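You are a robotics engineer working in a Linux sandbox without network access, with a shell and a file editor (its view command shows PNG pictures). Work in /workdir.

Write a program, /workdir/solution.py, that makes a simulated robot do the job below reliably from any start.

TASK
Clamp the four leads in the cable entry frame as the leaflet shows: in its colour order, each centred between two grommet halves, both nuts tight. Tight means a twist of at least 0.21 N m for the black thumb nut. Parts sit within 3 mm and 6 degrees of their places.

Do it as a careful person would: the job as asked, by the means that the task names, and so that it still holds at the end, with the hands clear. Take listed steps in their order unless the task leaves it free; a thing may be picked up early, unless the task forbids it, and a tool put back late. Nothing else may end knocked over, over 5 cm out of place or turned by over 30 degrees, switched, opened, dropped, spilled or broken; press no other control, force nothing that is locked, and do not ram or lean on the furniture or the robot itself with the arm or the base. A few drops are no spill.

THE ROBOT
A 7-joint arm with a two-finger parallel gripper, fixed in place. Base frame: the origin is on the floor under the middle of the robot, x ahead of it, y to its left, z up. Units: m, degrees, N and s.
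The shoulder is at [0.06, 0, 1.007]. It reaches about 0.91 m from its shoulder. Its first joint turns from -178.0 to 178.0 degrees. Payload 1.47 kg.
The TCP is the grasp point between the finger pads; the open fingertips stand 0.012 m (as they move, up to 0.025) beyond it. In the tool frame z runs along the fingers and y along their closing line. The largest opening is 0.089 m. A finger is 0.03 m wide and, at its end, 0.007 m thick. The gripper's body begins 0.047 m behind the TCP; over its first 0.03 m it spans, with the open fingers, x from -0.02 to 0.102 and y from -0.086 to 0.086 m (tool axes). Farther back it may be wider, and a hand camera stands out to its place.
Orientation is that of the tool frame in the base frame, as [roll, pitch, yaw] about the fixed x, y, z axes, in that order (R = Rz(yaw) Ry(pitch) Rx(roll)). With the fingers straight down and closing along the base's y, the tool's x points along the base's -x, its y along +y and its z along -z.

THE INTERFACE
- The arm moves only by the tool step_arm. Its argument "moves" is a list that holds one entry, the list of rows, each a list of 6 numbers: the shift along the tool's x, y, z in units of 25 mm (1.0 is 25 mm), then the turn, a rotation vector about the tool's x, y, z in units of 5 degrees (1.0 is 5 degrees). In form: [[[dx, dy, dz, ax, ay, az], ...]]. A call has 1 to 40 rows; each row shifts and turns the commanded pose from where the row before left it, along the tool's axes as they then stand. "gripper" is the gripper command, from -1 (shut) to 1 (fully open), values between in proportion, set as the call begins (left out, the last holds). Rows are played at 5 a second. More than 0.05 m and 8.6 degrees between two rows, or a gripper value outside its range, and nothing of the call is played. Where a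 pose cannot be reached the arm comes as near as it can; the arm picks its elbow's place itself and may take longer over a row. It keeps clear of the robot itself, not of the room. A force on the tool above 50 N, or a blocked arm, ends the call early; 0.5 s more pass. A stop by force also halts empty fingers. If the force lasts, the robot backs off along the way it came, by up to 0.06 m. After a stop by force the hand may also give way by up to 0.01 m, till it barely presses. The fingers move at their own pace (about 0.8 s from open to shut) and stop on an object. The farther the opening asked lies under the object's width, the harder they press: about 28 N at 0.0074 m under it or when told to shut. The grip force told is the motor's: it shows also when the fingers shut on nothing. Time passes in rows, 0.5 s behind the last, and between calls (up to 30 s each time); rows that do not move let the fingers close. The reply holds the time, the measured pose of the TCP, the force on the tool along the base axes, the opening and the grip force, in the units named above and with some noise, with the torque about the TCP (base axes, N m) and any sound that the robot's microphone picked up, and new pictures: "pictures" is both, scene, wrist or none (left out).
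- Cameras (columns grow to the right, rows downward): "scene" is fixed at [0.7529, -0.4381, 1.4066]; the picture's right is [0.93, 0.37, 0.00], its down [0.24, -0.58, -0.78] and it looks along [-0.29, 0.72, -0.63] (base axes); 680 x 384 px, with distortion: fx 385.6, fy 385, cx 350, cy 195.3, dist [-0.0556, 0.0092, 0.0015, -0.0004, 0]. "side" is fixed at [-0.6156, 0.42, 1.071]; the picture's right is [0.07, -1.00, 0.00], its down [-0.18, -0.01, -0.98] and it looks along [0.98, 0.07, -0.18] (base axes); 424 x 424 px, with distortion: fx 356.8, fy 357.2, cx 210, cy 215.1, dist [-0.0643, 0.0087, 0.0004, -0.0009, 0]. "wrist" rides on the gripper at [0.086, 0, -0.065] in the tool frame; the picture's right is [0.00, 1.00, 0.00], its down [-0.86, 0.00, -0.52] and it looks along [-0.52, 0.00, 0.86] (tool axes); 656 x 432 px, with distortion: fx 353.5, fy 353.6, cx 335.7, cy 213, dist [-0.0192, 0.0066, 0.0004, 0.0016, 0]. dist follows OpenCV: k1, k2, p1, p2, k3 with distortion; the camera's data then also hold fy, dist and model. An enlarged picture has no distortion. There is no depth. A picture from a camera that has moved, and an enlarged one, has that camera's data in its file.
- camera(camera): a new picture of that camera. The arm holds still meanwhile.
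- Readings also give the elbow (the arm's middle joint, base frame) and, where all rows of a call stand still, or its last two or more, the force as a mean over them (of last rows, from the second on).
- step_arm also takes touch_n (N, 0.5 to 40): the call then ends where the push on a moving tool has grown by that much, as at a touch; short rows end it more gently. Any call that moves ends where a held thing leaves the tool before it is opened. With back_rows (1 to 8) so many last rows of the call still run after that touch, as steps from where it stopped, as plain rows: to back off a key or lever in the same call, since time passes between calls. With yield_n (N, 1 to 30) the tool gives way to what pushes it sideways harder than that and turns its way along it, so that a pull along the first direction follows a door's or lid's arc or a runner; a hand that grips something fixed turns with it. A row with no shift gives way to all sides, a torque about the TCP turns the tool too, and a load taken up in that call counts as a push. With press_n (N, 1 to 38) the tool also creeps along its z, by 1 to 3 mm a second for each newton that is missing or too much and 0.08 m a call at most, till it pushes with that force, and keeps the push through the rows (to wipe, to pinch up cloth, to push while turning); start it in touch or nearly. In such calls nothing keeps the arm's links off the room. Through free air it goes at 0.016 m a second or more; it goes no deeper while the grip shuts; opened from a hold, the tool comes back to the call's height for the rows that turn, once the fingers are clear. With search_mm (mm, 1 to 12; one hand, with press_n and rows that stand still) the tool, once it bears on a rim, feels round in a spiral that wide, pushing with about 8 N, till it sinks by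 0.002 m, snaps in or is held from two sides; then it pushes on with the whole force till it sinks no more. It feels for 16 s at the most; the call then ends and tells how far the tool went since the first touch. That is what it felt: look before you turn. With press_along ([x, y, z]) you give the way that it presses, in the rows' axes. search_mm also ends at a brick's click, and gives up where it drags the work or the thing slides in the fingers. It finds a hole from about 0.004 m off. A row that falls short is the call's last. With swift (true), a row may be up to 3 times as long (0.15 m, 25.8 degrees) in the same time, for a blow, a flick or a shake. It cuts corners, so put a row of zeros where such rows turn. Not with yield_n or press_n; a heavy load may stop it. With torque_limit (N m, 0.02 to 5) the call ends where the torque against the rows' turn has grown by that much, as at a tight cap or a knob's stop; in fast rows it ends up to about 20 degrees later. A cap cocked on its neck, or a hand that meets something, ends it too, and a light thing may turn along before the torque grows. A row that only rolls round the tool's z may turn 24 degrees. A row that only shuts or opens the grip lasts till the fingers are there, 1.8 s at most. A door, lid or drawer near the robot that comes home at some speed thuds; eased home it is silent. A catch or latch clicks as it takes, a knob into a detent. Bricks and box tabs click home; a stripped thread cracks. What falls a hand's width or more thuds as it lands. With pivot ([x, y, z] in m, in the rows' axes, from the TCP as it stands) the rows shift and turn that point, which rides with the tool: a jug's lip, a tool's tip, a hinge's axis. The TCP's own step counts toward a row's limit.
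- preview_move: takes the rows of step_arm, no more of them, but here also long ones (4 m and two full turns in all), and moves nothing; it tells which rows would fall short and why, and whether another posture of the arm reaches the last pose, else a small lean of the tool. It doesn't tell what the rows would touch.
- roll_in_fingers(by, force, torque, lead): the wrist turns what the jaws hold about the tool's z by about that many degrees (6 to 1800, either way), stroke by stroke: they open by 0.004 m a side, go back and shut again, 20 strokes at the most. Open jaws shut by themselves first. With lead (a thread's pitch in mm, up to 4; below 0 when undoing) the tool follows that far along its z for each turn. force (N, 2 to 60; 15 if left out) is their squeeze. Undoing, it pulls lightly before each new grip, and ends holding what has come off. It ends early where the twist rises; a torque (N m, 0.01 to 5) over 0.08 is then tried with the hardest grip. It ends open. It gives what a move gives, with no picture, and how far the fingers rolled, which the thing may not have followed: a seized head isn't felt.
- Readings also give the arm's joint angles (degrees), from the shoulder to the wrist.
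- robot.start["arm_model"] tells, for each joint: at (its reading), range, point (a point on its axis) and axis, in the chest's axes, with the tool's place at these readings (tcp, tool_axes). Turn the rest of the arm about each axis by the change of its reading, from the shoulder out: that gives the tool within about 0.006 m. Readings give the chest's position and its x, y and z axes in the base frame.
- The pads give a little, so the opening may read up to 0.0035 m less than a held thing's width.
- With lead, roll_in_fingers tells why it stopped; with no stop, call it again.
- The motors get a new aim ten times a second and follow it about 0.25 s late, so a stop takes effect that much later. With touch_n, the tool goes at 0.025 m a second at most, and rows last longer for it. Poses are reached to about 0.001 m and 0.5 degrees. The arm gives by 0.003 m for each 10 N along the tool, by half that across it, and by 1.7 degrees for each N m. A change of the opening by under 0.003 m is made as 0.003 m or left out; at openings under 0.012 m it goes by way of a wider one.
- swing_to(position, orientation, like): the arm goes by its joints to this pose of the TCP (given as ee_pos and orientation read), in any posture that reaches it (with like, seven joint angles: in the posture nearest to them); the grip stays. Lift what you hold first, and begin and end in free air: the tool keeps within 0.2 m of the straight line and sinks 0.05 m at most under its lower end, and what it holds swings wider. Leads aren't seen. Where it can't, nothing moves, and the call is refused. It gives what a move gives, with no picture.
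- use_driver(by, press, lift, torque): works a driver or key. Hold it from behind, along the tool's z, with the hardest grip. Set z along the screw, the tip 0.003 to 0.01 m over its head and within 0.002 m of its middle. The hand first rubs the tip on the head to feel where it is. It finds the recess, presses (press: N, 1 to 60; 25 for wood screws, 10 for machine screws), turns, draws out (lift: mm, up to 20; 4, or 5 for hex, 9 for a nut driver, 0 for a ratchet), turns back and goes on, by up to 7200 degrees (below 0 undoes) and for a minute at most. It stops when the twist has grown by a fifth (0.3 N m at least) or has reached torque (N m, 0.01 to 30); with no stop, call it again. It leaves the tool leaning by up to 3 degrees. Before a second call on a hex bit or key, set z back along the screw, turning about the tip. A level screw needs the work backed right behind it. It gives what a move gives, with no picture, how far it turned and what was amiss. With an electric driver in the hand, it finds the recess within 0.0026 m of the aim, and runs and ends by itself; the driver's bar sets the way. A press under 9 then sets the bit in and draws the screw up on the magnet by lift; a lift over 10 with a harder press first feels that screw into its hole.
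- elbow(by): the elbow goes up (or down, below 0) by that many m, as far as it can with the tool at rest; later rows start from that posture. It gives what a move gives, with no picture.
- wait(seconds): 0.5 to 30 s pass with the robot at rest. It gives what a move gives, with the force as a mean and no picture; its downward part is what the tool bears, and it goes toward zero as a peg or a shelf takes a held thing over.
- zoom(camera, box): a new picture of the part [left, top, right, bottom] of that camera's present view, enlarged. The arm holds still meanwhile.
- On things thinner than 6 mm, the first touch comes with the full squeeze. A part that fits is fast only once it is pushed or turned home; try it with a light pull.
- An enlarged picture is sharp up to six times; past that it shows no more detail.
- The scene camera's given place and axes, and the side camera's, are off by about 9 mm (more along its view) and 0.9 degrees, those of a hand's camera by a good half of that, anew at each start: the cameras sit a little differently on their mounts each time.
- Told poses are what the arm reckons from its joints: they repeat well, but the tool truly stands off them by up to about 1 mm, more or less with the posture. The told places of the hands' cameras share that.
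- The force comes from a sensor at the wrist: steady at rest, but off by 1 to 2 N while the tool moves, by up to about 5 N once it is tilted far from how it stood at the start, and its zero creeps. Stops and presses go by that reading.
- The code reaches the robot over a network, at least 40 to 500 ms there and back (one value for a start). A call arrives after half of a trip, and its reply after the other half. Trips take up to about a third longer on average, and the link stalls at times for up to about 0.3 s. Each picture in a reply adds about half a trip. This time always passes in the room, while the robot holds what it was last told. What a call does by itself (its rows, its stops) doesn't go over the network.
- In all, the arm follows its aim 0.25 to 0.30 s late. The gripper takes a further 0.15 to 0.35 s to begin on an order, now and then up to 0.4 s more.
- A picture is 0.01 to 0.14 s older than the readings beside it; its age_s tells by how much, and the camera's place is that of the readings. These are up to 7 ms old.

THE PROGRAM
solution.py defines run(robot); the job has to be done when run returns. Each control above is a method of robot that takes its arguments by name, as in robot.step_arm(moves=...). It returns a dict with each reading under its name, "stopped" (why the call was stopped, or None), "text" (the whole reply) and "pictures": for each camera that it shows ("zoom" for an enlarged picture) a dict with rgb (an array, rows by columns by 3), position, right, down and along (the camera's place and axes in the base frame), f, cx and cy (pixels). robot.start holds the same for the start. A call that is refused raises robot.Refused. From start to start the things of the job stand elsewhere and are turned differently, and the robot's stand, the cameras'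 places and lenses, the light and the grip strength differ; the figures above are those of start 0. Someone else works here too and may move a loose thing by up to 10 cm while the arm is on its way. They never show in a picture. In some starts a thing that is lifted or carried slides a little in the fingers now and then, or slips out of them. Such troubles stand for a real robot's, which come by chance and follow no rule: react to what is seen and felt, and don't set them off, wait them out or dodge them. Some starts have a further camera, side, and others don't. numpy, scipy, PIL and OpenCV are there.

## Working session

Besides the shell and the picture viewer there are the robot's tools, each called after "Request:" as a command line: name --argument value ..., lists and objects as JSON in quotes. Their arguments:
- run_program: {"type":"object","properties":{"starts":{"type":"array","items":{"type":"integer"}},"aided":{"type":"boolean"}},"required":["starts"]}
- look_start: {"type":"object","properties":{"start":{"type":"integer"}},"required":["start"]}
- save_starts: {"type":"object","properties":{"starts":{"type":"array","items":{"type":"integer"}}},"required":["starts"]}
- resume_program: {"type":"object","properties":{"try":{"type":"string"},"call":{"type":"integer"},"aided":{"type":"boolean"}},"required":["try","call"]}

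Start 0 reads:
time_s: 0.0
ee_pos: [0.383, 0.1127, 1.0704]
orientation: [180.0, 0.1, 180.0]
contact_force: [0.0, 0.0, 0.0]
torque: [0.0, 0.0, 0.0]
finger_gap: 0.0889
gripper_force: 0.0
joint angles: [72.4, -36.9, -38.2, 124.3, -21.9, 86.5, -138.4]
elbow: [0.048, -0.1461, 1.266]
chest position: [-0.0001, 0.0001, 1.0069]
chest axes: [[1.0, 0.0002, 0.0], [-0.0002, 1.0, 0.0], [0.0, 0.0, 1.0]]
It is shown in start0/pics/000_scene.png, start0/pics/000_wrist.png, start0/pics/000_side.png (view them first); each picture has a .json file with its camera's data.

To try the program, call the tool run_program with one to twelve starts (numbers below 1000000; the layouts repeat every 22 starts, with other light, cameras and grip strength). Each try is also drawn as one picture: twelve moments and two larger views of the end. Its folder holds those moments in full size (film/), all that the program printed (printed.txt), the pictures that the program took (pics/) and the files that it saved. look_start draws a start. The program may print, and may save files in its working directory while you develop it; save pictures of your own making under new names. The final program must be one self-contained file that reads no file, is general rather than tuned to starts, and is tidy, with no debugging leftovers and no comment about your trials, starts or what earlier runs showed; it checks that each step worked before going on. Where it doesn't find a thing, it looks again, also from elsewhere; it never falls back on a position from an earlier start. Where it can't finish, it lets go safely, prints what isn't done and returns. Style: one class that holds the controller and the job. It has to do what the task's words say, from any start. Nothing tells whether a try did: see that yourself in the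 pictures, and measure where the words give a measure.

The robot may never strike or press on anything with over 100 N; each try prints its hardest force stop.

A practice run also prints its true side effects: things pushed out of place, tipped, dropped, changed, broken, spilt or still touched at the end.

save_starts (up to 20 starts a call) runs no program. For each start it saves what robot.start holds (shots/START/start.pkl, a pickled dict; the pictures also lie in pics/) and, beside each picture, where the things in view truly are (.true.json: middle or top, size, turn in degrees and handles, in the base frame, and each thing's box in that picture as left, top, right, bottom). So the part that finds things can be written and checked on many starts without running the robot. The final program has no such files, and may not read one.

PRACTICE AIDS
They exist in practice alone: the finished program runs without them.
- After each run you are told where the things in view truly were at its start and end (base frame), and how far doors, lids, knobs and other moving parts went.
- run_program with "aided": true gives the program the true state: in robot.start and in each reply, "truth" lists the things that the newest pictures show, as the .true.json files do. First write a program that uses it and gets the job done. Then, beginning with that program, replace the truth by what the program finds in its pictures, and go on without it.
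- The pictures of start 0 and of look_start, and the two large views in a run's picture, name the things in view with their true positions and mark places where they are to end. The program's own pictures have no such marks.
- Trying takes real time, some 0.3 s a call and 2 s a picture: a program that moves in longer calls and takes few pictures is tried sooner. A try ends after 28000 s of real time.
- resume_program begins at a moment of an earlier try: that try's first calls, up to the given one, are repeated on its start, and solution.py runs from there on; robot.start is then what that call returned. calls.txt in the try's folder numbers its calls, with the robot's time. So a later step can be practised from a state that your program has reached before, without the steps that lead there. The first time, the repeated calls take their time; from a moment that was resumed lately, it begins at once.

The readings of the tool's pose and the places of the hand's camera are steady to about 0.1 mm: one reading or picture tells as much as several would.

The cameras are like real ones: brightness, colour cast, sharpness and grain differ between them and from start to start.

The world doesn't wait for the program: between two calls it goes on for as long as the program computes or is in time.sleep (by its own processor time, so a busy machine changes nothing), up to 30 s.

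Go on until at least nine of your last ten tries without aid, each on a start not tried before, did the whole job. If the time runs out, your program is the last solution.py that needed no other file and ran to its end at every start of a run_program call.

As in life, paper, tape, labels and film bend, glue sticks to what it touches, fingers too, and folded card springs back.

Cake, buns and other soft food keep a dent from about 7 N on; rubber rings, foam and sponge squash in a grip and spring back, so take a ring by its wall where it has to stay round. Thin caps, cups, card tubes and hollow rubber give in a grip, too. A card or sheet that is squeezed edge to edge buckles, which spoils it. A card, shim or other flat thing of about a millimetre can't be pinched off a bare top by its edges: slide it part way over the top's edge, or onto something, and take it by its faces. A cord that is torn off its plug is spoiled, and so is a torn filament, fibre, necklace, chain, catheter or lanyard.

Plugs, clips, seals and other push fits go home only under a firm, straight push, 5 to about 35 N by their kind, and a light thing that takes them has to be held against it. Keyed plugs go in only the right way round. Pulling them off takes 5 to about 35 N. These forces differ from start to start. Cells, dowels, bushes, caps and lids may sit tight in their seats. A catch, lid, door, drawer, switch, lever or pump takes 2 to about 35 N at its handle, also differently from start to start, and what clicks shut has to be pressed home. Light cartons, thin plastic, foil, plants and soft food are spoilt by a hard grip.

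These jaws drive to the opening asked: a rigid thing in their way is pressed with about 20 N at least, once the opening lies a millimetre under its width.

```bash
cd /workdir; ls -laR . | head -50; cat start0/pics/*.json; nproc; python3 -V
```

```text
.:
total 16
drwxr-xr-x  4 agent agent 4096 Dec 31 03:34 .
drwxr-xr-x 22 root  root  4096 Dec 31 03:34 ..
drwxr-xr-x  2 agent agent 4096 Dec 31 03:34 pics
drwxr-xr-x  3 agent agent 4096 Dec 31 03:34 start0

./pics:
total 8
drwxr-xr-x 2 agent agent 4096 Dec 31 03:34 .
drwxr-xr-x 4 agent agent 4096 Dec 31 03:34 ..

./start0:
total 12
drwxr-xr-x 3 agent agent 4096 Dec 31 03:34 .
drwxr-xr-x 4 agent agent 4096 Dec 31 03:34 ..
drwxr-xr-x 2 agent agent 4096 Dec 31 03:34 pics

./start0/pics:
total 1052
drwxr-xr-x 2 agent agent   4096 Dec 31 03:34 .
drwxr-xr-x 3 agent agent   4096 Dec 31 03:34 ..
-rw-r--r-- 1 agent agent    276 Jan  1  1970 000_scene.json
-rw-r--r-- 1 agent agent 377354 Jan  1  1970 000_scene.png
-rw-r--r-- 1 agent agent    274 Jan  1  1970 000_side.json
-rw-r--r-- 1 agent agent 267097 Jan  1  1970 000_side.png
-rw-r--r-- 1 agent agent    272 Jan  1  1970 000_wrist.json
-rw-r--r-- 1 agent agent 401731 Jan  1  1970 000_wrist.png
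{"position": [0.7529, -0.4381, 1.4066], "right": [0.9273, 0.3742, 0.0], "down": [0.236, -0.5847, -0.7762], "along": [-0.2905, 0.7198, -0.6305], "f": 385.6, "cx": 350.0, "cy": 195.3, "fy": 385.0, "dist": [-0.0556, 0.0092, 0.0015, -0.0004, 0], "model": "radial", "age_s": 0.081}{"position": [-0.6156, 0.42, 1.071], "right": [0.0741, -0.9973, 0.0], "down": [-0.1776, -0.0132, -0.984], "along": [0.9813, 0.0729, -0.1781], "f": 356.8, "cx": 210.0, "cy": 215.1, "fy": 357.2, "dist": [-0.0643, 0.0087, 0.0004, -0.0009, 0], "model": "radial", "age_s": 0.059}{"position": [0.2956, 0.1123, 1.1341], "right": [-0.0002, 1.0, 0.0001], "down": [0.8558, 0.0002, 0.5173], "along": [0.5173, 0.0002, -0.8558], "f": 353.5, "cx": 335.7, "cy": 213.0, "fy": 353.6, "dist": [-0.0192, 0.0066, 0.0004, 0.0016, 0], "model": "radial", "age_s": 0.05}2
Python 3.13.15
```

View /workdir/start0/pics/000_scene.png

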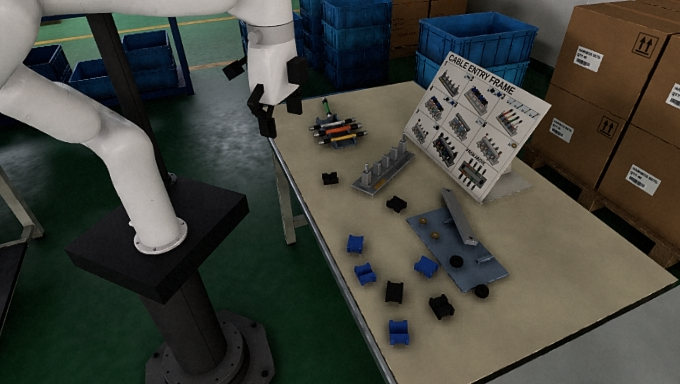

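View /workdir/start0/pics/000_wrist.png

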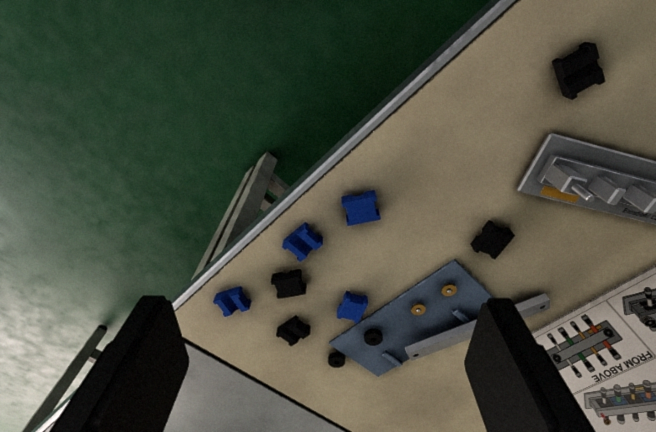

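View /workdir/start0/pics/000_side.png

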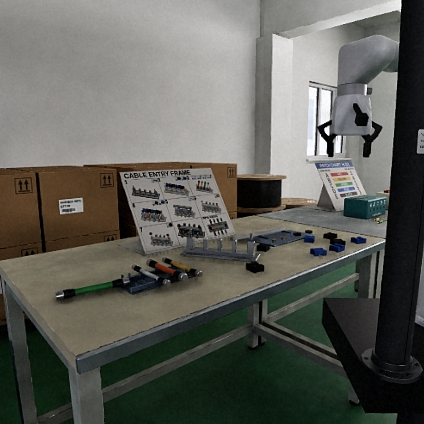

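Request:
look_start --start 0

```text
time_s: 0.0
ee_pos: [0.383, 0.1127, 1.0704]
orientation: [180.0, 0.1, 180.0]
contact_force: [0.0, 0.0, 0.0]
torque: [0.0, 0.0, 0.0]
finger_gap: 0.0889
gripper_force: 0.0
joint angles: [72.4, -36.9, -38.2, 124.3, -21.9, 86.5, -138.4]
elbow: [0.048, -0.1461, 1.266]
chest position: [-0.0001, 0.0001, 1.0069]
chest axes: [[1.0, 0.0002, 0.0], [-0.0002, 1.0, 0.0], [0.0, 0.0, 1.0]]
pictures: runs/001_start0/pics/000_scene.png, runs/001_start0/pics/000_wrist.png, runs/001_start0/pics/000_side.png
```

Request:
save_starts --starts '[0,1,2,3,4,5,6,7,8,9,10]'

```text
shots/0: start.pkl, 
shots/1: start.pkl, 
shots/2: start.pkl, 
shots/3: start.pkl, 
shots/4: start.pkl, 
shots/5: start.pkl, 
shots/6: start.pkl, pics/000_scene.true.json, pics/000_wrist.true.json, pics/000_side.true.json
shots/7: start.pkl, 
shots/8: start.pkl, 
shots/9: start.pkl, 
shots/10: start.pkl, 
```

```bash
cd /workdir; find shots runs | head -80; python3 -c "
import pickle
d=pickle.load(open('shots/0/start.pkl','rb'))
for k,v in d.items():
    if k=='pictures':
        for c,p in v.items(): print(c,{kk:(vv if kk!='rgb' else vv.shape) for kk,vv in p.items()})
    else: print(k,v)
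"; cat shots/6/pics/000_scene.true.json
```

```text
shots
shots/3
shots/3/start.pkl
shots/3/pics
shots/3/pics/000_scene.png
shots/3/pics/000_wrist.json
shots/3/pics/000_scene.json
shots/3/pics/000_wrist.png
shots/3/pics/000_side.json
shots/3/pics/000_side.png
shots/8
shots/8/start.pkl
shots/8/pics
shots/8/pics/000_scene.png
shots/8/pics/000_wrist.json
shots/8/pics/000_scene.json
shots/8/pics/000_wrist.png
shots/8/pics/000_side.json
shots/8/pics/000_side.png
shots/5
shots/5/start.pkl
shots/5/pics
shots/5/pics/000_scene.png
shots/5/pics/000_wrist.json
shots/5/pics/000_scene.json
shots/5/pics/000_wrist.png
shots/5/pics/000_side.json
shots/5/pics/000_side.png
shots/9
shots/9/start.pkl
shots/9/pics
shots/9/pics/000_scene.png
shots/9/pics/000_wrist.json
shots/9/pics/000_scene.json
shots/9/pics/000_wrist.png
shots/9/pics/000_side.json
shots/9/pics/000_side.png
shots/2
shots/2/start.pkl
shots/2/pics
shots/2/pics/000_scene.png
shots/2/pics/000_wrist.json
shots/2/pics/000_scene.json
shots/2/pics/000_wrist.png
shots/2/pics/000_side.json
shots/2/pics/000_side.png
shots/6
shots/6/start.pkl
shots/6/pics
shots/6/pics/000_wrist.true.json
shots/6/pics/000_scene.png
shots/6/pics/000_side.true.json
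shots/6/pics/000_wrist.json
shots/6/pics/000_scene.json
shots/6/pics/000_scene.true.json
shots/6/pics/000_wrist.png
shots/6/pics/000_side.json
shots/6/pics/000_side.png
shots/7
shots/7/start.pkl
shots/7/pics
shots/7/pics/000_scene.png
shots/7/pics/000_wrist.json
shots/7/pics/000_scene.json
shots/7/pics/000_wrist.png
shots/7/pics/000_side.json
shots/7/pics/000_side.png
shots/0
shots/0/start.pkl
shots/0/pics
shots/0/pics/000_scene.png
shots/0/pics/000_wrist.json
shots/0/pics/000_scene.json
shots/0/pics/000_wrist.png
shots/0/pics/000_side.json
shots/0/pics/000_side.png
shots/10
shots/10/start.pkl
shots/10/pics
shots/10/pics/000_scene.png
stopped None
text time_s: 0.0
ee_pos: [0.383, 0.1127, 1.0704]
orientation: [180.0, 0.1, 180.0]
contact_force: [0.0, 0.0, 0.0]
torque: [0.0, 0.0, 0.0]
finger_gap: 0.0889
gripper_force: 0.0
joint angles: [72.4, -36.9, -38.2, 124.3, -21.9, 86.5, -138.4]
elbow: [0.048, -0.1461, 1.266]
chest position: [-0.0001, 0.0001, 1.0069]
chest axes: [[1.0, 0.0002, 0.0], [-0.0002, 1.0, 0.0], [0.0, 0.0, 1.0]]
time_s 0.0
ee_pos [0.383, 0.1127, 1.0704]
orientation [180.0, 0.1, 180.0]
contact_force [0.0, 0.0, 0.0]
torque [0.0, 0.0, 0.0]
finger_gap 0.0889
gripper_force 0.0
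joint angles [72.4, -36.9, -38.2, 124.3, -21.9, 86.5, -138.4]
elbow [0.048, -0.1461, 1.266]
chest position [-0.0001, 0.0001, 1.0069]
chest axes [[1.0, 0.0002, 0.0], [-0.0002, 1.0, 0.0], [0.0, 0.0, 1.0]]
scene {'position': array([ 0.7529, -0.4381,  1.4066]), 'right': array([0.9273, 0.3742, 0.    ]), 'down': array([ 0.236 , -0.5847, -0.7762]), 'along': array([-0.2905,  0.7198, -0.6305]), 'f': 385.6, 'cx': 350.0, 'cy': 195.3, 'fy': 385.0, 'dist': array([-0.0556,  0.0092,  0.0015, -0.0004,  0.    ]), 'model': 'radial', 'age_s': 0.081, 'rgb': (384, 680, 3)}
wrist {'position': array([0.2956, 0.1123, 1.1341]), 'right': array([-2.e-04,  1.e+00,  1.e-04]), 'down': array([8.558e-01, 2.000e-04, 5.173e-01]), 'along': array([ 5.173e-01,  2.000e-04, -8.558e-01]), 'f': 353.5, 'cx': 335.7, 'cy': 213.0, 'fy': 353.6, 'dist': array([-0.0192,  0.0066,  0.0004,  0.0016,  0.    ]), 'model': 'radial', 'age_s': 0.05, 'rgb': (432, 656, 3)}
side {'position': array([-0.6156,  0.42  ,  1.071 ]), 'right': array([ 0.0741, -0.9973,  0.    ]), 'down': array([-0.1776, -0.0132, -0.984 ]), 'along': array([ 0.9813,  0.0729, -0.1781]), 'f': 356.8, 'cx': 210.0, 'cy': 215.1, 'fy': 357.2, 'dist': array([-0.0643,  0.0087,  0.0004, -0.0009,  0.    ]), 'model': 'radial', 'age_s': 0.059, 'rgb': (424, 424, 3)}
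arm_model {'at': [72.43, -36.93, -38.23, 124.28, -21.93, 86.48, -138.41], 'range': [[-175.0, 175.0], [-116.0, 118.0], [-175.0, 175.0], [-3.0, 181.0], [-175.0, 175.0], [-95.0, 178.0], [-175.0, 175.0]], 'point': [[0.06, 0.0, 0.0], [0.06, 0.0, 0.0], [0.0069, -0.1678, 0.2342], [0.0478, -0.1462, 0.259], [0.3258, 0.0622, 0.3102], [0.3258, 0.0622, 0.3102], [0.3828, 0.1126, 0.2132]], 'axis': [[0.0, 0.0, 1.0], [-0.9534, 0.3018, 0.0], [-0.1813, -0.5728, 0.7994], [-0.5996, 0.7087, 0.3718], [0.7462, 0.663, -0.0603], [-0.6642, 0.7475, -0.0012], [0.0016, -0.0001, -1.0]], 'slides': [False, False, False, False, False, False, False], 'tcp': [0.383, 0.1126, 0.0634], 'tool_axes': [[-1.0, -0.0006, -0.0016], [-0.0006, 1.0, -0.0001], [0.0016, -0.0001, -1.0]]}
{"time_s": 0.0, "things": [{"name": "cable entry frame", "centre": [0.327, 0.493, 0.782], "size": [0.25, 0.076, 0.084], "yaw": 68.0, "tilt": 0, "foot_top_z": [0.74, 0.824], "box": [334, 138, 388, 185]}, {"name": "orange sample lead", "centre": [0.131, 0.605, 0.765], "size": [0.021, 0.172, 0.021], "yaw": -45.0, "tilt": 0, "foot_top_z": [0.755, 0.776], "box": [306, 131, 345, 146]}, {"name": "blue grommet half", "centre": [0.236, 0.324, 0.749], "size": [0.043, 0.034, 0.018], "yaw": 174.0, "tilt": 0, "foot_top_z": [0.74, 0.758], "box": [317, 180, 332, 191]}, {"name": "blue grommet half", "centre": [0.588, 0.11, 0.749], "size": [0.043, 0.034, 0.018], "yaw": -57.0, "tilt": 180, "foot_top_z": [0.74, 0.758], "box": [393, 238, 407, 253]}, {"name": "yellow sample lead", "centre": [0.166, 0.569, 0.763], "size": [0.016, 0.172, 0.016], "yaw": -45.0, "tilt": 0, "foot_top_z": [0.755, 0.771], "box": [310, 138, 350, 152]}, {"name": "black grommet half", "centre": [0.42, 0.144, 0.749], "size": [0.043, 0.034, 0.018], "yaw": -24.0, "tilt": 0, "foot_top_z":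 [0.74, 0.758], "box": [347, 220, 363, 235]}, {"name": "black grommet half", "centre": [0.484, 0.021, 0.749], "size": [0.043, 0.034, 0.018], "yaw": -77.0, "tilt": 180, "foot_top_z": [0.74, 0.758], "box": [356, 250, 367, 264]}, {"name": "green sample lead", "centre": [0.058, 0.779, 0.751], "size": [0.021, 0.172, 0.021], "yaw": -40.0, "tilt": 152, "foot_top_z": [0.737, 0.765], "box": [307, 111, 342, 125]}, {"name": "blue grommet half", "centre": [0.68, 0.029, 0.749], "size": [0.043, 0.034, 0.018], "yaw": -176.0, "tilt": 0, "foot_top_z": [0.74, 0.758], "box": [414, 263, 430, 277]}, {"name": "blue grommet half", "centre": [0.441, 0.338, 0.749], "size": [0.043, 0.034, 0.018], "yaw": -67.0, "tilt": 180, "foot_top_z": [0.74, 0.758], "box": [372, 189, 383, 200]}, {"name": "white sample lead", "centre": [0.095, 0.64, 0.763], "size": [0.016, 0.172, 0.016], "yaw": -45.0, "tilt": 0, "foot_top_z": [0.755, 0.771], "box": [302, 127, 340, 140]}, {"name": "black grommet half", "centre": [0.569, -0.055, 0.749], "size": [0.043, 0.034, 0.018], "yaw": 100.0, "tilt": 0, "foot_top_z": [0.74, 0.758], "box": [374, 273, 387, 288]}, {"name": "black grommet half", "centre": [0.307, 0.221, 0.749], "size": [0.043, 0.034, 0.018], "yaw": -71.0, "tilt": 180, "foot_top_z": [0.74, 0.758], "box": [328, 200, 337, 212]}, {"name": "clamp bar", "centre": [0.537, 0.358, 0.756], "size": [0.224, 0.03, 0.012], "yaw": -46.0, "tilt": 5, "foot_top_z": [0.74, 0.772], "box": [386, 178, 424, 214]}, {"name": "brass washer", "centre": [0.507, 0.281, 0.756], "size": [0.021, 0.021, 0.002], "yaw": -137.0, "tilt": 0, "foot_top_z": [0.755, 0.757]}, {"name": "brass washer", "centre": [0.548, 0.263, 0.747], "size": [0.021, 0.021, 0.002], "yaw": -141.0, "tilt": 0, "foot_top_z": [0.746, 0.748]}]}
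```

View /workdir/runs/001_start0/pics/000_scene.png

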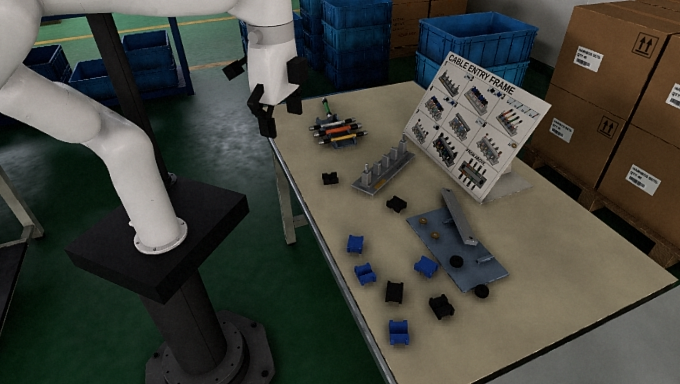

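Request:
save_starts --starts '[11,12,13,14,15,16,17,18,19,20,21,28]'

```text
shots/11: start.pkl, pics/000_scene.true.json, pics/000_wrist.true.json, pics/000_side.true.json
shots/12: start.pkl, 
shots/13: start.pkl, 
shots/14: start.pkl, 
shots/15: start.pkl, 
shots/16: start.pkl, 
shots/17: start.pkl, 
shots/18: start.pkl, pics/000_scene.true.json, pics/000_wrist.true.json, pics/000_side.true.json
shots/19: start.pkl, 
shots/20: start.pkl, 
shots/21: start.pkl, 
shots/28: start.pkl, pics/000_scene.true.json, pics/000_wrist.true.json, pics/000_side.true.json
```

```bash
cd /workdir; cat shots/6/pics/000_wrist.true.json; echo; cat shots/6/pics/000_side.true.json; echo; pip list 2>/dev/null; free -g
```

```text
{"time_s": 0.0, "things": [{"name": "cable entry frame", "centre": [0.327, 0.493, 0.782], "size": [0.25, 0.076, 0.084], "yaw": 68.0, "tilt": 0, "foot_top_z": [0.74, 0.824], "box": [337, 123, 558, 262]}, {"name": "orange sample lead", "centre": [0.131, 0.605, 0.765], "size": [0.021, 0.172, 0.021], "yaw": -45.0, "tilt": 0, "foot_top_z": [0.755, 0.776], "box": [606, -15, 676, 79]}, {"name": "blue grommet half", "centre": [0.236, 0.324, 0.749], "size": [0.043, 0.034, 0.018], "yaw": 174.0, "tilt": 0, "foot_top_z": [0.74, 0.758], "box": [279, 90, 316, 139]}, {"name": "blue grommet half", "centre": [0.588, 0.11, 0.749], "size": [0.043, 0.034, 0.018], "yaw": -57.0, "tilt": 180, "foot_top_z": [0.74, 0.758]}, {"name": "yellow sample lead", "centre": [0.166, 0.569, 0.763], "size": [0.016, 0.172, 0.016], "yaw": -45.0, "tilt": 0, "foot_top_z": [0.755, 0.771], "box": [520, -15, 616, 114]}, {"name": "black grommet half", "centre": [0.42, 0.144, 0.749], "size": [0.043, 0.034, 0.018], "yaw": -24.0, "tilt": 0, "foot_top_z": [0.74, 0.758], "box": [148, 238, 185, 279]}, {"name": "black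 grommet half", "centre": [0.484, 0.021, 0.749], "size": [0.043, 0.034, 0.018], "yaw": -77.0, "tilt": 180, "foot_top_z": [0.74, 0.758], "box": [65, 280, 113, 311]}, {"name": "green sample lead", "centre": [0.058, 0.779, 0.751], "size": [0.021, 0.172, 0.021], "yaw": -40.0, "tilt": 152, "foot_top_z": [0.737, 0.765]}, {"name": "blue grommet half", "centre": [0.68, 0.029, 0.749], "size": [0.043, 0.034, 0.018], "yaw": -176.0, "tilt": 0, "foot_top_z": [0.74, 0.758]}, {"name": "blue grommet half", "centre": [0.441, 0.338, 0.749], "size": [0.043, 0.034, 0.018], "yaw": -67.0, "tilt": 180, "foot_top_z": [0.74, 0.758], "box": [296, 253, 337, 289]}, {"name": "white sample lead", "centre": [0.095, 0.64, 0.763], "size": [0.016, 0.172, 0.016], "yaw": -45.0, "tilt": 0, "foot_top_z": [0.755, 0.771]}, {"name": "black grommet half", "centre": [0.569, -0.055, 0.749], "size": [0.043, 0.034, 0.018], "yaw": 100.0, "tilt": 0, "foot_top_z": [0.74, 0.758], "box": [37, 323, 83, 351]}, {"name": "black grommet half", "centre": [0.307, 0.221, 0.749], "size": [0.043, 0.034, 0.018], "yaw": -71.0, "tilt": 180, "foot_top_z": [0.74, 0.758], "box": [183, 156, 235, 200]}, {"name": "clamp bar", "centre": [0.537, 0.358, 0.756], "size": [0.224, 0.03, 0.012], "yaw": -46.0, "tilt": 5, "foot_top_z": [0.74, 0.772], "box": [273, 271, 399, 373]}, {"name": "brass washer", "centre": [0.507, 0.281, 0.756], "size": [0.021, 0.021, 0.002], "yaw": -137.0, "tilt": 0, "foot_top_z": [0.755, 0.757], "box": [270, 305, 285, 318]}, {"name": "brass washer", "centre": [0.548, 0.263, 0.747], "size": [0.021, 0.021, 0.002], "yaw": -141.0, "tilt": 0, "foot_top_z": [0.746, 0.748], "box": [262, 321, 276, 332]}]}
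{"time_s": 0.0, "things": [{"name": "cable entry frame", "centre": [0.327, 0.493, 0.782], "size": [0.25, 0.076, 0.084], "yaw": 68.0, "tilt": 0, "foot_top_z": [0.74, 0.824], "box": [202, 154, 290, 208]}, {"name": "orange sample lead", "centre": [0.131, 0.605, 0.765], "size": [0.021, 0.172, 0.021], "yaw": -45.0, "tilt": 0, "foot_top_z": [0.755, 0.776], "box": [186, 148, 240, 159]}, {"name": "blue grommet half", "centre": [0.236, 0.324, 0.749], "size": [0.043, 0.034, 0.018], "yaw": 174.0, "tilt": 0, "foot_top_z": [0.74, 0.758], "box": [174, 196, 195, 211]}, {"name": "blue grommet half", "centre": [0.588, 0.11, 0.749], "size": [0.043, 0.034, 0.018], "yaw": -57.0, "tilt": 180, "foot_top_z": [0.74, 0.758], "box": [252, 293, 272, 316]}, {"name": "yellow sample lead", "centre": [0.166, 0.569, 0.763], "size": [0.016, 0.172, 0.016], "yaw": -45.0, "tilt": 0, "foot_top_z": [0.755, 0.771], "box": [187, 156, 244, 165]}, {"name": "black grommet half", "centre": [0.42, 0.144, 0.749], "size": [0.043, 0.034, 0.018], "yaw": -24.0, "tilt": 0, "foot_top_z": [0.74, 0.758], "box": [188, 252, 212, 274]}, {"name": "black grommet half", "centre": [0.484, 0.021, 0.749], "size": [0.043, 0.034, 0.018], "yaw": -77.0, "tilt": 180, "foot_top_z": [0.74, 0.758], "box": [175, 296, 202, 322]}, {"name": "green sample lead", "centre": [0.058, 0.779, 0.751], "size": [0.021, 0.172, 0.021], "yaw": -40.0, "tilt": 152, "foot_top_z": [0.737, 0.765], "box": [200, 132, 248, 142]}, {"name": "blue grommet half", "centre": [0.68, 0.029, 0.749], "size": [0.043, 0.034, 0.018], "yaw": -176.0, "tilt": 0, "foot_top_z": [0.74, 0.758], "box": [269, 338, 303, 370]}, {"name": "blue grommet half", "centre": [0.441, 0.338, 0.749], "size": [0.043, 0.034, 0.018], "yaw": -67.0, "tilt": 180, "foot_top_z": [0.74, 0.758], "box": [247,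 217, 263, 235]}, {"name": "white sample lead", "centre": [0.095, 0.64, 0.763], "size": [0.016, 0.172, 0.016], "yaw": -45.0, "tilt": 0, "foot_top_z": [0.755, 0.771], "box": [184, 144, 236, 153]}, {"name": "black grommet half", "centre": [0.569, -0.055, 0.749], "size": [0.043, 0.034, 0.018], "yaw": 100.0, "tilt": 0, "foot_top_z": [0.74, 0.758], "box": [186, 341, 216, 374]}, {"name": "black grommet half", "centre": [0.307, 0.221, 0.749], "size": [0.043, 0.034, 0.018], "yaw": -71.0, "tilt": 180, "foot_top_z": [0.74, 0.758], "box": [171, 221, 191, 239]}, {"name": "clamp bar", "centre": [0.537, 0.358, 0.756], "size": [0.224, 0.03, 0.012], "yaw": -46.0, "tilt": 5, "foot_top_z": [0.74, 0.772], "box": [276, 209, 320, 261]}, {"name": "brass washer", "centre": [0.507, 0.281, 0.756], "size": [0.021, 0.021, 0.002], "yaw": -137.0, "tilt": 0, "foot_top_z": [0.755, 0.757], "box": [264, 240, 273, 246]}, {"name": "brass washer", "centre": [0.548, 0.263, 0.747], "size": [0.021, 0.021, 0.002], "yaw": -141.0, "tilt": 0, "foot_top_z": [0.746, 0.748], "box": [276, 254, 286, 261]}]}
               total        used        free      shared  buff/cache   available
Mem:               3           0           3           0           0           3
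Swap:              0           0           0
```

```bash
cd /workdir; mkdir -p tmp; python3 -c "
import numpy as np, cv2, os
for k,rng in enumerate([range(0,6),range(6,12),range(12,18),[18,19,20,21,28,0]]):
    ims=[]
    for s in rng:
        im=cv2.imread(f'shots/{s}/pics/000_scene.png'); cv2.putText(im,str(s),(10,30),0,1,(0,255,255),2); ims.append(cv2.resize(im,(680,384)))
    cv2.imwrite(f'tmp/m{k}.png',np.vstack([np.hstack(ims[i:i+2]) for i in (0,2,4)]))
import pickle
for s in list(range(22))+[28]:
    d=pickle.load(open(f'shots/{s}/start.pkl','rb'))
    print(s,d['ee_pos'],d['orientation'],d['chest position'],{c:(p['rgb'].shape[:2],p['f'],list(np.round(p['position'],2).tolist())) for c,p in d['pictures'].items()}, d['joint angles'])
"; python3 -c "
import pkgutil; print([m.name for m in pkgutil.iter_modules() if 'site-packages' in str(m.module_finder)])"; which gcc g++ cc
```

```text
0 [0.383, 0.1127, 1.0704] [180.0, 0.1, 180.0] [-0.0001, 0.0001, 1.0069] {'scene': ((384, 680), 385.6, [0.75, -0.44, 1.41]), 'wrist': ((432, 656), 353.5, [0.3, 0.11, 1.13]), 'side': ((424, 424), 356.8, [-0.62, 0.42, 1.07])} [72.4, -36.9, -38.2, 124.3, -21.9, 86.5, -138.4]
1 [0.3257, 0.2504, 0.989] [180.0, 0.0, 179.9] [0.0001, 0.0001, 1.0072] {'scene': ((384, 680), 471.3, [0.51, -0.59, 1.42]), 'wrist': ((432, 656), 353.5, [0.24, 0.25, 1.05]), 'side': ((424, 424), 532.5, [-0.81, 0.81, 1.16])} [45.4, -21.1, -1.8, 134.3, -0.7, 66.8, -136.0]
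2 [0.4594, 0.0584, 1.061] [180.0, 0.0, 179.9] [-0.0, -0.0, 1.0071] {'scene': ((384, 680), 420.3, [0.59, -0.57, 1.39]), 'wrist': ((432, 656), 353.5, [0.37, 0.06, 1.13]), 'side': ((424, 424), 399.7, [-0.27, 0.73, 1.2])} [90.2, -40.8, -59.1, 114.5, -34.1, 89.5, -141.1]
3 [0.4089, -0.2355, 1.0942] [-180.0, 0.0, -179.9] [-0.0, 0.0, 1.0069] {'scene': ((384, 680), 502.4, [-0.13, -0.65, 1.51]), 'wrist': ((432, 656), 353.5, [0.32, -0.23, 1.16]), 'side': ((424, 424), 532.5, [-0.37, -1.15, 1.15])} [-36.8, -11.0, 2.5, 107.7, 0.4, 83.2, 145.5]
4 [0.2478, 0.4475, 1.0547] [180.0, 0.0, -180.0] [0.0001, -0.0001, 1.0069] {'scene': ((384, 680), 397.8, [0.56, -0.51, 1.42]), 'wrist': ((432, 656), 353.5, [0.16, 0.45, 1.12]), 'side': ((424, 424), 532.5, [-0.68, 0.64, 1.29])} [67.2, 1.1, 0.0, 101.2, 0.0, 77.7, -112.8]
5 [0.2296, 0.3676, 1.0716] [180.0, 0.0, 180.0] [0.0, 0.0001, 1.0069] {'scene': ((384, 680), 389.9, [0.75, -0.45, 1.39]), 'wrist': ((432, 656), 353.5, [0.14, 0.37, 1.14]), 'side': ((424, 424), 532.5, [-0.71, 0.91, 1.28])} [64.4, -14.4, 0.7, 114.8, 0.2, 79.6, -114.9]
6 [0.2224, 0.3617, 1.0452] [-179.9, 0.0, 179.7] [-0.0001, 0.0001, 1.0069] {'scene': ((384, 680), 502.4, [0.82, -1.04, 1.93]), 'wrist': ((432, 656), 353.5, [0.14, 0.36, 1.11]), 'side': ((424, 424), 434.2, [0.86, -0.44, 1.31])} [67.3, -15.9, -1.2, 120.4, -0.4, 75.6, -113.5]
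7 [0.2074, -0.3089, 0.9897] [180.0, 0.0, 179.9] [0.0, -0.0, 1.0069] {'scene': ((384, 680), 502.4, [-0.07, -0.89, 1.86]), 'wrist': ((432, 656), 353.5, [0.12, -0.31, 1.05]), 'side': ((424, 424), 494.5, [0.18, 0.78, 1.14])} [-64.7, -25.8, 0.2, 137.9, 0.1, 67.9, 115.5]
8 [0.4231, -0.3255, 1.0547] [179.9, -0.1, 179.9] [0.0001, -0.0, 1.007] {'scene': ((384, 680), 502.4, [-0.12, -1.1, 1.63]), 'wrist': ((432, 656), 353.5, [0.34, -0.32, 1.12]), 'side': ((424, 424), 460.1, [0.2, 0.77, 1.18])} [-38.7, 1.6, -3.2, 100.6, 0.1, 77.9, 138.1]
9 [0.4778, 0.0416, 1.0356] [180.0, 0.0, 180.0] [-0.0, 0.0001, 1.007] {'scene': ((384, 680), 428.2, [-0.19, 0.59, 1.57]), 'wrist': ((432, 656), 353.5, [0.39, 0.04, 1.1]), 'side': ((424, 424), 365.5, [0.51, -0.7, 1.21])} [88.9, -37.7, -64.1, 115.7, -33.5, 84.2, -145.7]
10 [0.4611, 0.0387, 1.0563] [180.0, 0.0, -180.0] [0.0001, -0.0001, 1.007] {'scene': ((384, 680), 502.4, [-0.3, 0.3, 1.59]), 'wrist': ((432, 656), 353.5, [0.37, 0.04, 1.12]), 'side': ((424, 424), 504.2, [1.01, -0.55, 1.07])} [88.3, -42.2, -59.4, 115.2, -35.3, 89.6, -142.9]
11 [0.4742, 0.2463, 0.9877] [-180.0, 0.1, 179.9] [-0.0, 0.0001, 1.0068] {'scene': ((384, 680), 502.4, [0.03, -0.93, 1.76]), 'wrist': ((432, 656), 353.5, [0.39, 0.25, 1.05]), 'side': ((424, 424), 370.5, [0.01, -0.84, 1.17])} [22.1, 1.5, 8.8, 111.7, -0.3, 66.8, -148.9]
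12 [0.0281, 0.46, 0.9937] [-180.0, 0.0, -180.0] [-0.0, -0.0001, 1.0069] {'scene': ((384, 680), 365.0, [0.68, -0.37, 1.52]), 'wrist': ((432, 656), 353.5, [-0.06, 0.46, 1.06]), 'side': ((424, 424), 532.5, [0.69, -0.91, 1.16])} [92.8, -2.6, 1.1, 115.4, 0.0, 67.2, -86.1]
13 [0.3879, 0.0529, 1.0805] [-180.0, 0.0, -180.0] [0.0, 0.0001, 1.0069] {'scene': ((384, 680), 393.3, [0.75, -0.46, 1.59]), 'wrist': ((432, 656), 353.5, [0.3, 0.05, 1.14]), 'side': ((424, 424), 487.5, [-0.67, 0.7, 1.44])} [77.6, -47.3, -43.7, 122.7, -30.6, 94.6, -138.1]
14 [0.384, -0.0235, 1.0882] [-180.0, -0.1, 179.9] [-0.0, 0.0001, 1.0071] {'scene': ((384, 680), 418.7, [0.06, 0.55, 1.64]), 'wrist': ((432, 656), 353.5, [0.3, -0.02, 1.15]), 'side': ((424, 424), 408.1, [-0.23, -0.71, 1.28])} [72.6, -54.2, -44.6, 121.5, -35.4, 100.8, -144.9]
15 [0.4583, -0.0656, 1.0897] [180.0, 0.0, -180.0] [-0.0, -0.0001, 1.007] {'scene': ((384, 680), 398.2, [-0.18, 0.65, 1.64]), 'wrist': ((432, 656), 353.5, [0.37, -0.06, 1.15]), 'side': ((424, 424), 532.5, [0.84, -0.91, 1.19])} [-96.3, -43.7, 58.3, 109.1, 36.2, 96.1, 137.7]
16 [0.4374, -0.0259, 1.0504] [-180.0, 0.0, -180.0] [0.0, -0.0001, 1.0069] {'scene': ((384, 680), 415.4, [-0.4, 0.5, 1.46]), 'wrist': ((432, 656), 353.5, [0.35, -0.03, 1.11]), 'side': ((424, 424), 532.5, [0.72, -0.99, 1.17])} [76.4, -47.5, -55.3, 120.1, -37.4, 91.5, -148.9]
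17 [0.3185, -0.2796, 0.9871] [-179.9, 0.0, -180.0] [0.0001, -0.0001, 1.007] {'scene': ((384, 680), 405.1, [0.19, 0.63, 1.57]), 'wrist': ((432, 656), 353.5, [0.23, -0.28, 1.05]), 'side': ((424, 424), 418.6, [-0.04, -0.87, 1.27])} [-47.5, -17.9, 0.2, 131.8, 0.0, 66.1, 132.8]
18 [0.3228, -0.3431, 0.9994] [180.0, 0.1, 179.8] [0.0001, 0.0, 1.0068] {'scene': ((384, 680), 502.4, [0.13, 0.82, 1.84]), 'wrist': ((432, 656), 353.5, [0.24, -0.34, 1.06]), 'side': ((424, 424), 457.2, [-0.01, -0.9, 1.25])} [-50.7, -8.3, -1.8, 120.7, -0.2, 67.6, 127.8]
19 [0.4216, 0.3246, 1.0832] [-180.0, 0.0, -180.0] [0.0, -0.0, 1.007] {'scene': ((384, 680), 411.4, [0.11, -0.73, 1.52]), 'wrist': ((432, 656), 353.5, [0.34, 0.33, 1.15]), 'side': ((424, 424), 532.5, [-0.46, -0.94, 1.35])} [40.2, 1.5, 1.8, 96.1, 0.0, 82.4, -138.0]
20 [0.1293, 0.3425, 1.0786] [180.0, 0.0, 180.0] [0.0, -0.0001, 1.0069] {'scene': ((384, 680), 389.9, [0.67, -0.4, 1.45]), 'wrist': ((432, 656), 353.5, [0.04, 0.34, 1.14]), 'side': ((424, 424), 423.6, [-0.5, 0.8, 1.2])} [79.0, -25.0, -0.4, 122.8, -0.2, 82.2, -101.3]
21 [0.1129, 0.452, 1.0888] [-179.9, 0.0, -180.0] [0.0002, -0.0001, 1.007] {'scene': ((384, 680), 414.0, [0.49, -0.46, 1.51]), 'wrist': ((432, 656), 353.5, [0.03, 0.45, 1.15]), 'side': ((424, 424), 532.5, [0.85, -0.9, 1.18])} [82.9, -4.4, 0.4, 101.9, 0.0, 82.6, -96.7]
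28 [0.435, 0.3094, 0.9949] [-180.0, 0.0, -180.0] [-0.0001, -0.0002, 1.0072] {'scene': ((384, 680), 473.8, [0.34, -0.45, 1.59]), 'wrist': ((432, 656), 353.5, [0.35, 0.31, 1.06]), 'side': ((424, 424), 532.5, [0.7, -0.95, 1.22])} [34.0, 2.2, 5.6, 109.8, -0.3, 68.1, -140.3]
['OpenGL', 'PIL', 'absl', 'etils', 'fsspec', 'glfw', 'importlib_resources', 'mujoco', 'numpy', 'scipy', 'typing_extensions', 'zipp']which: no gcc in (/usr/local/sbin:/usr/local/bin:/usr/sbin:/usr/bin:/sbin:/bin)
which: no g++ in (/usr/local/sbin:/usr/local/bin:/usr/sbin:/usr/bin:/sbin:/bin)
which: no cc in (/usr/local/sbin:/usr/local/bin:/usr/sbin:/usr/bin:/sbin:/bin)
```

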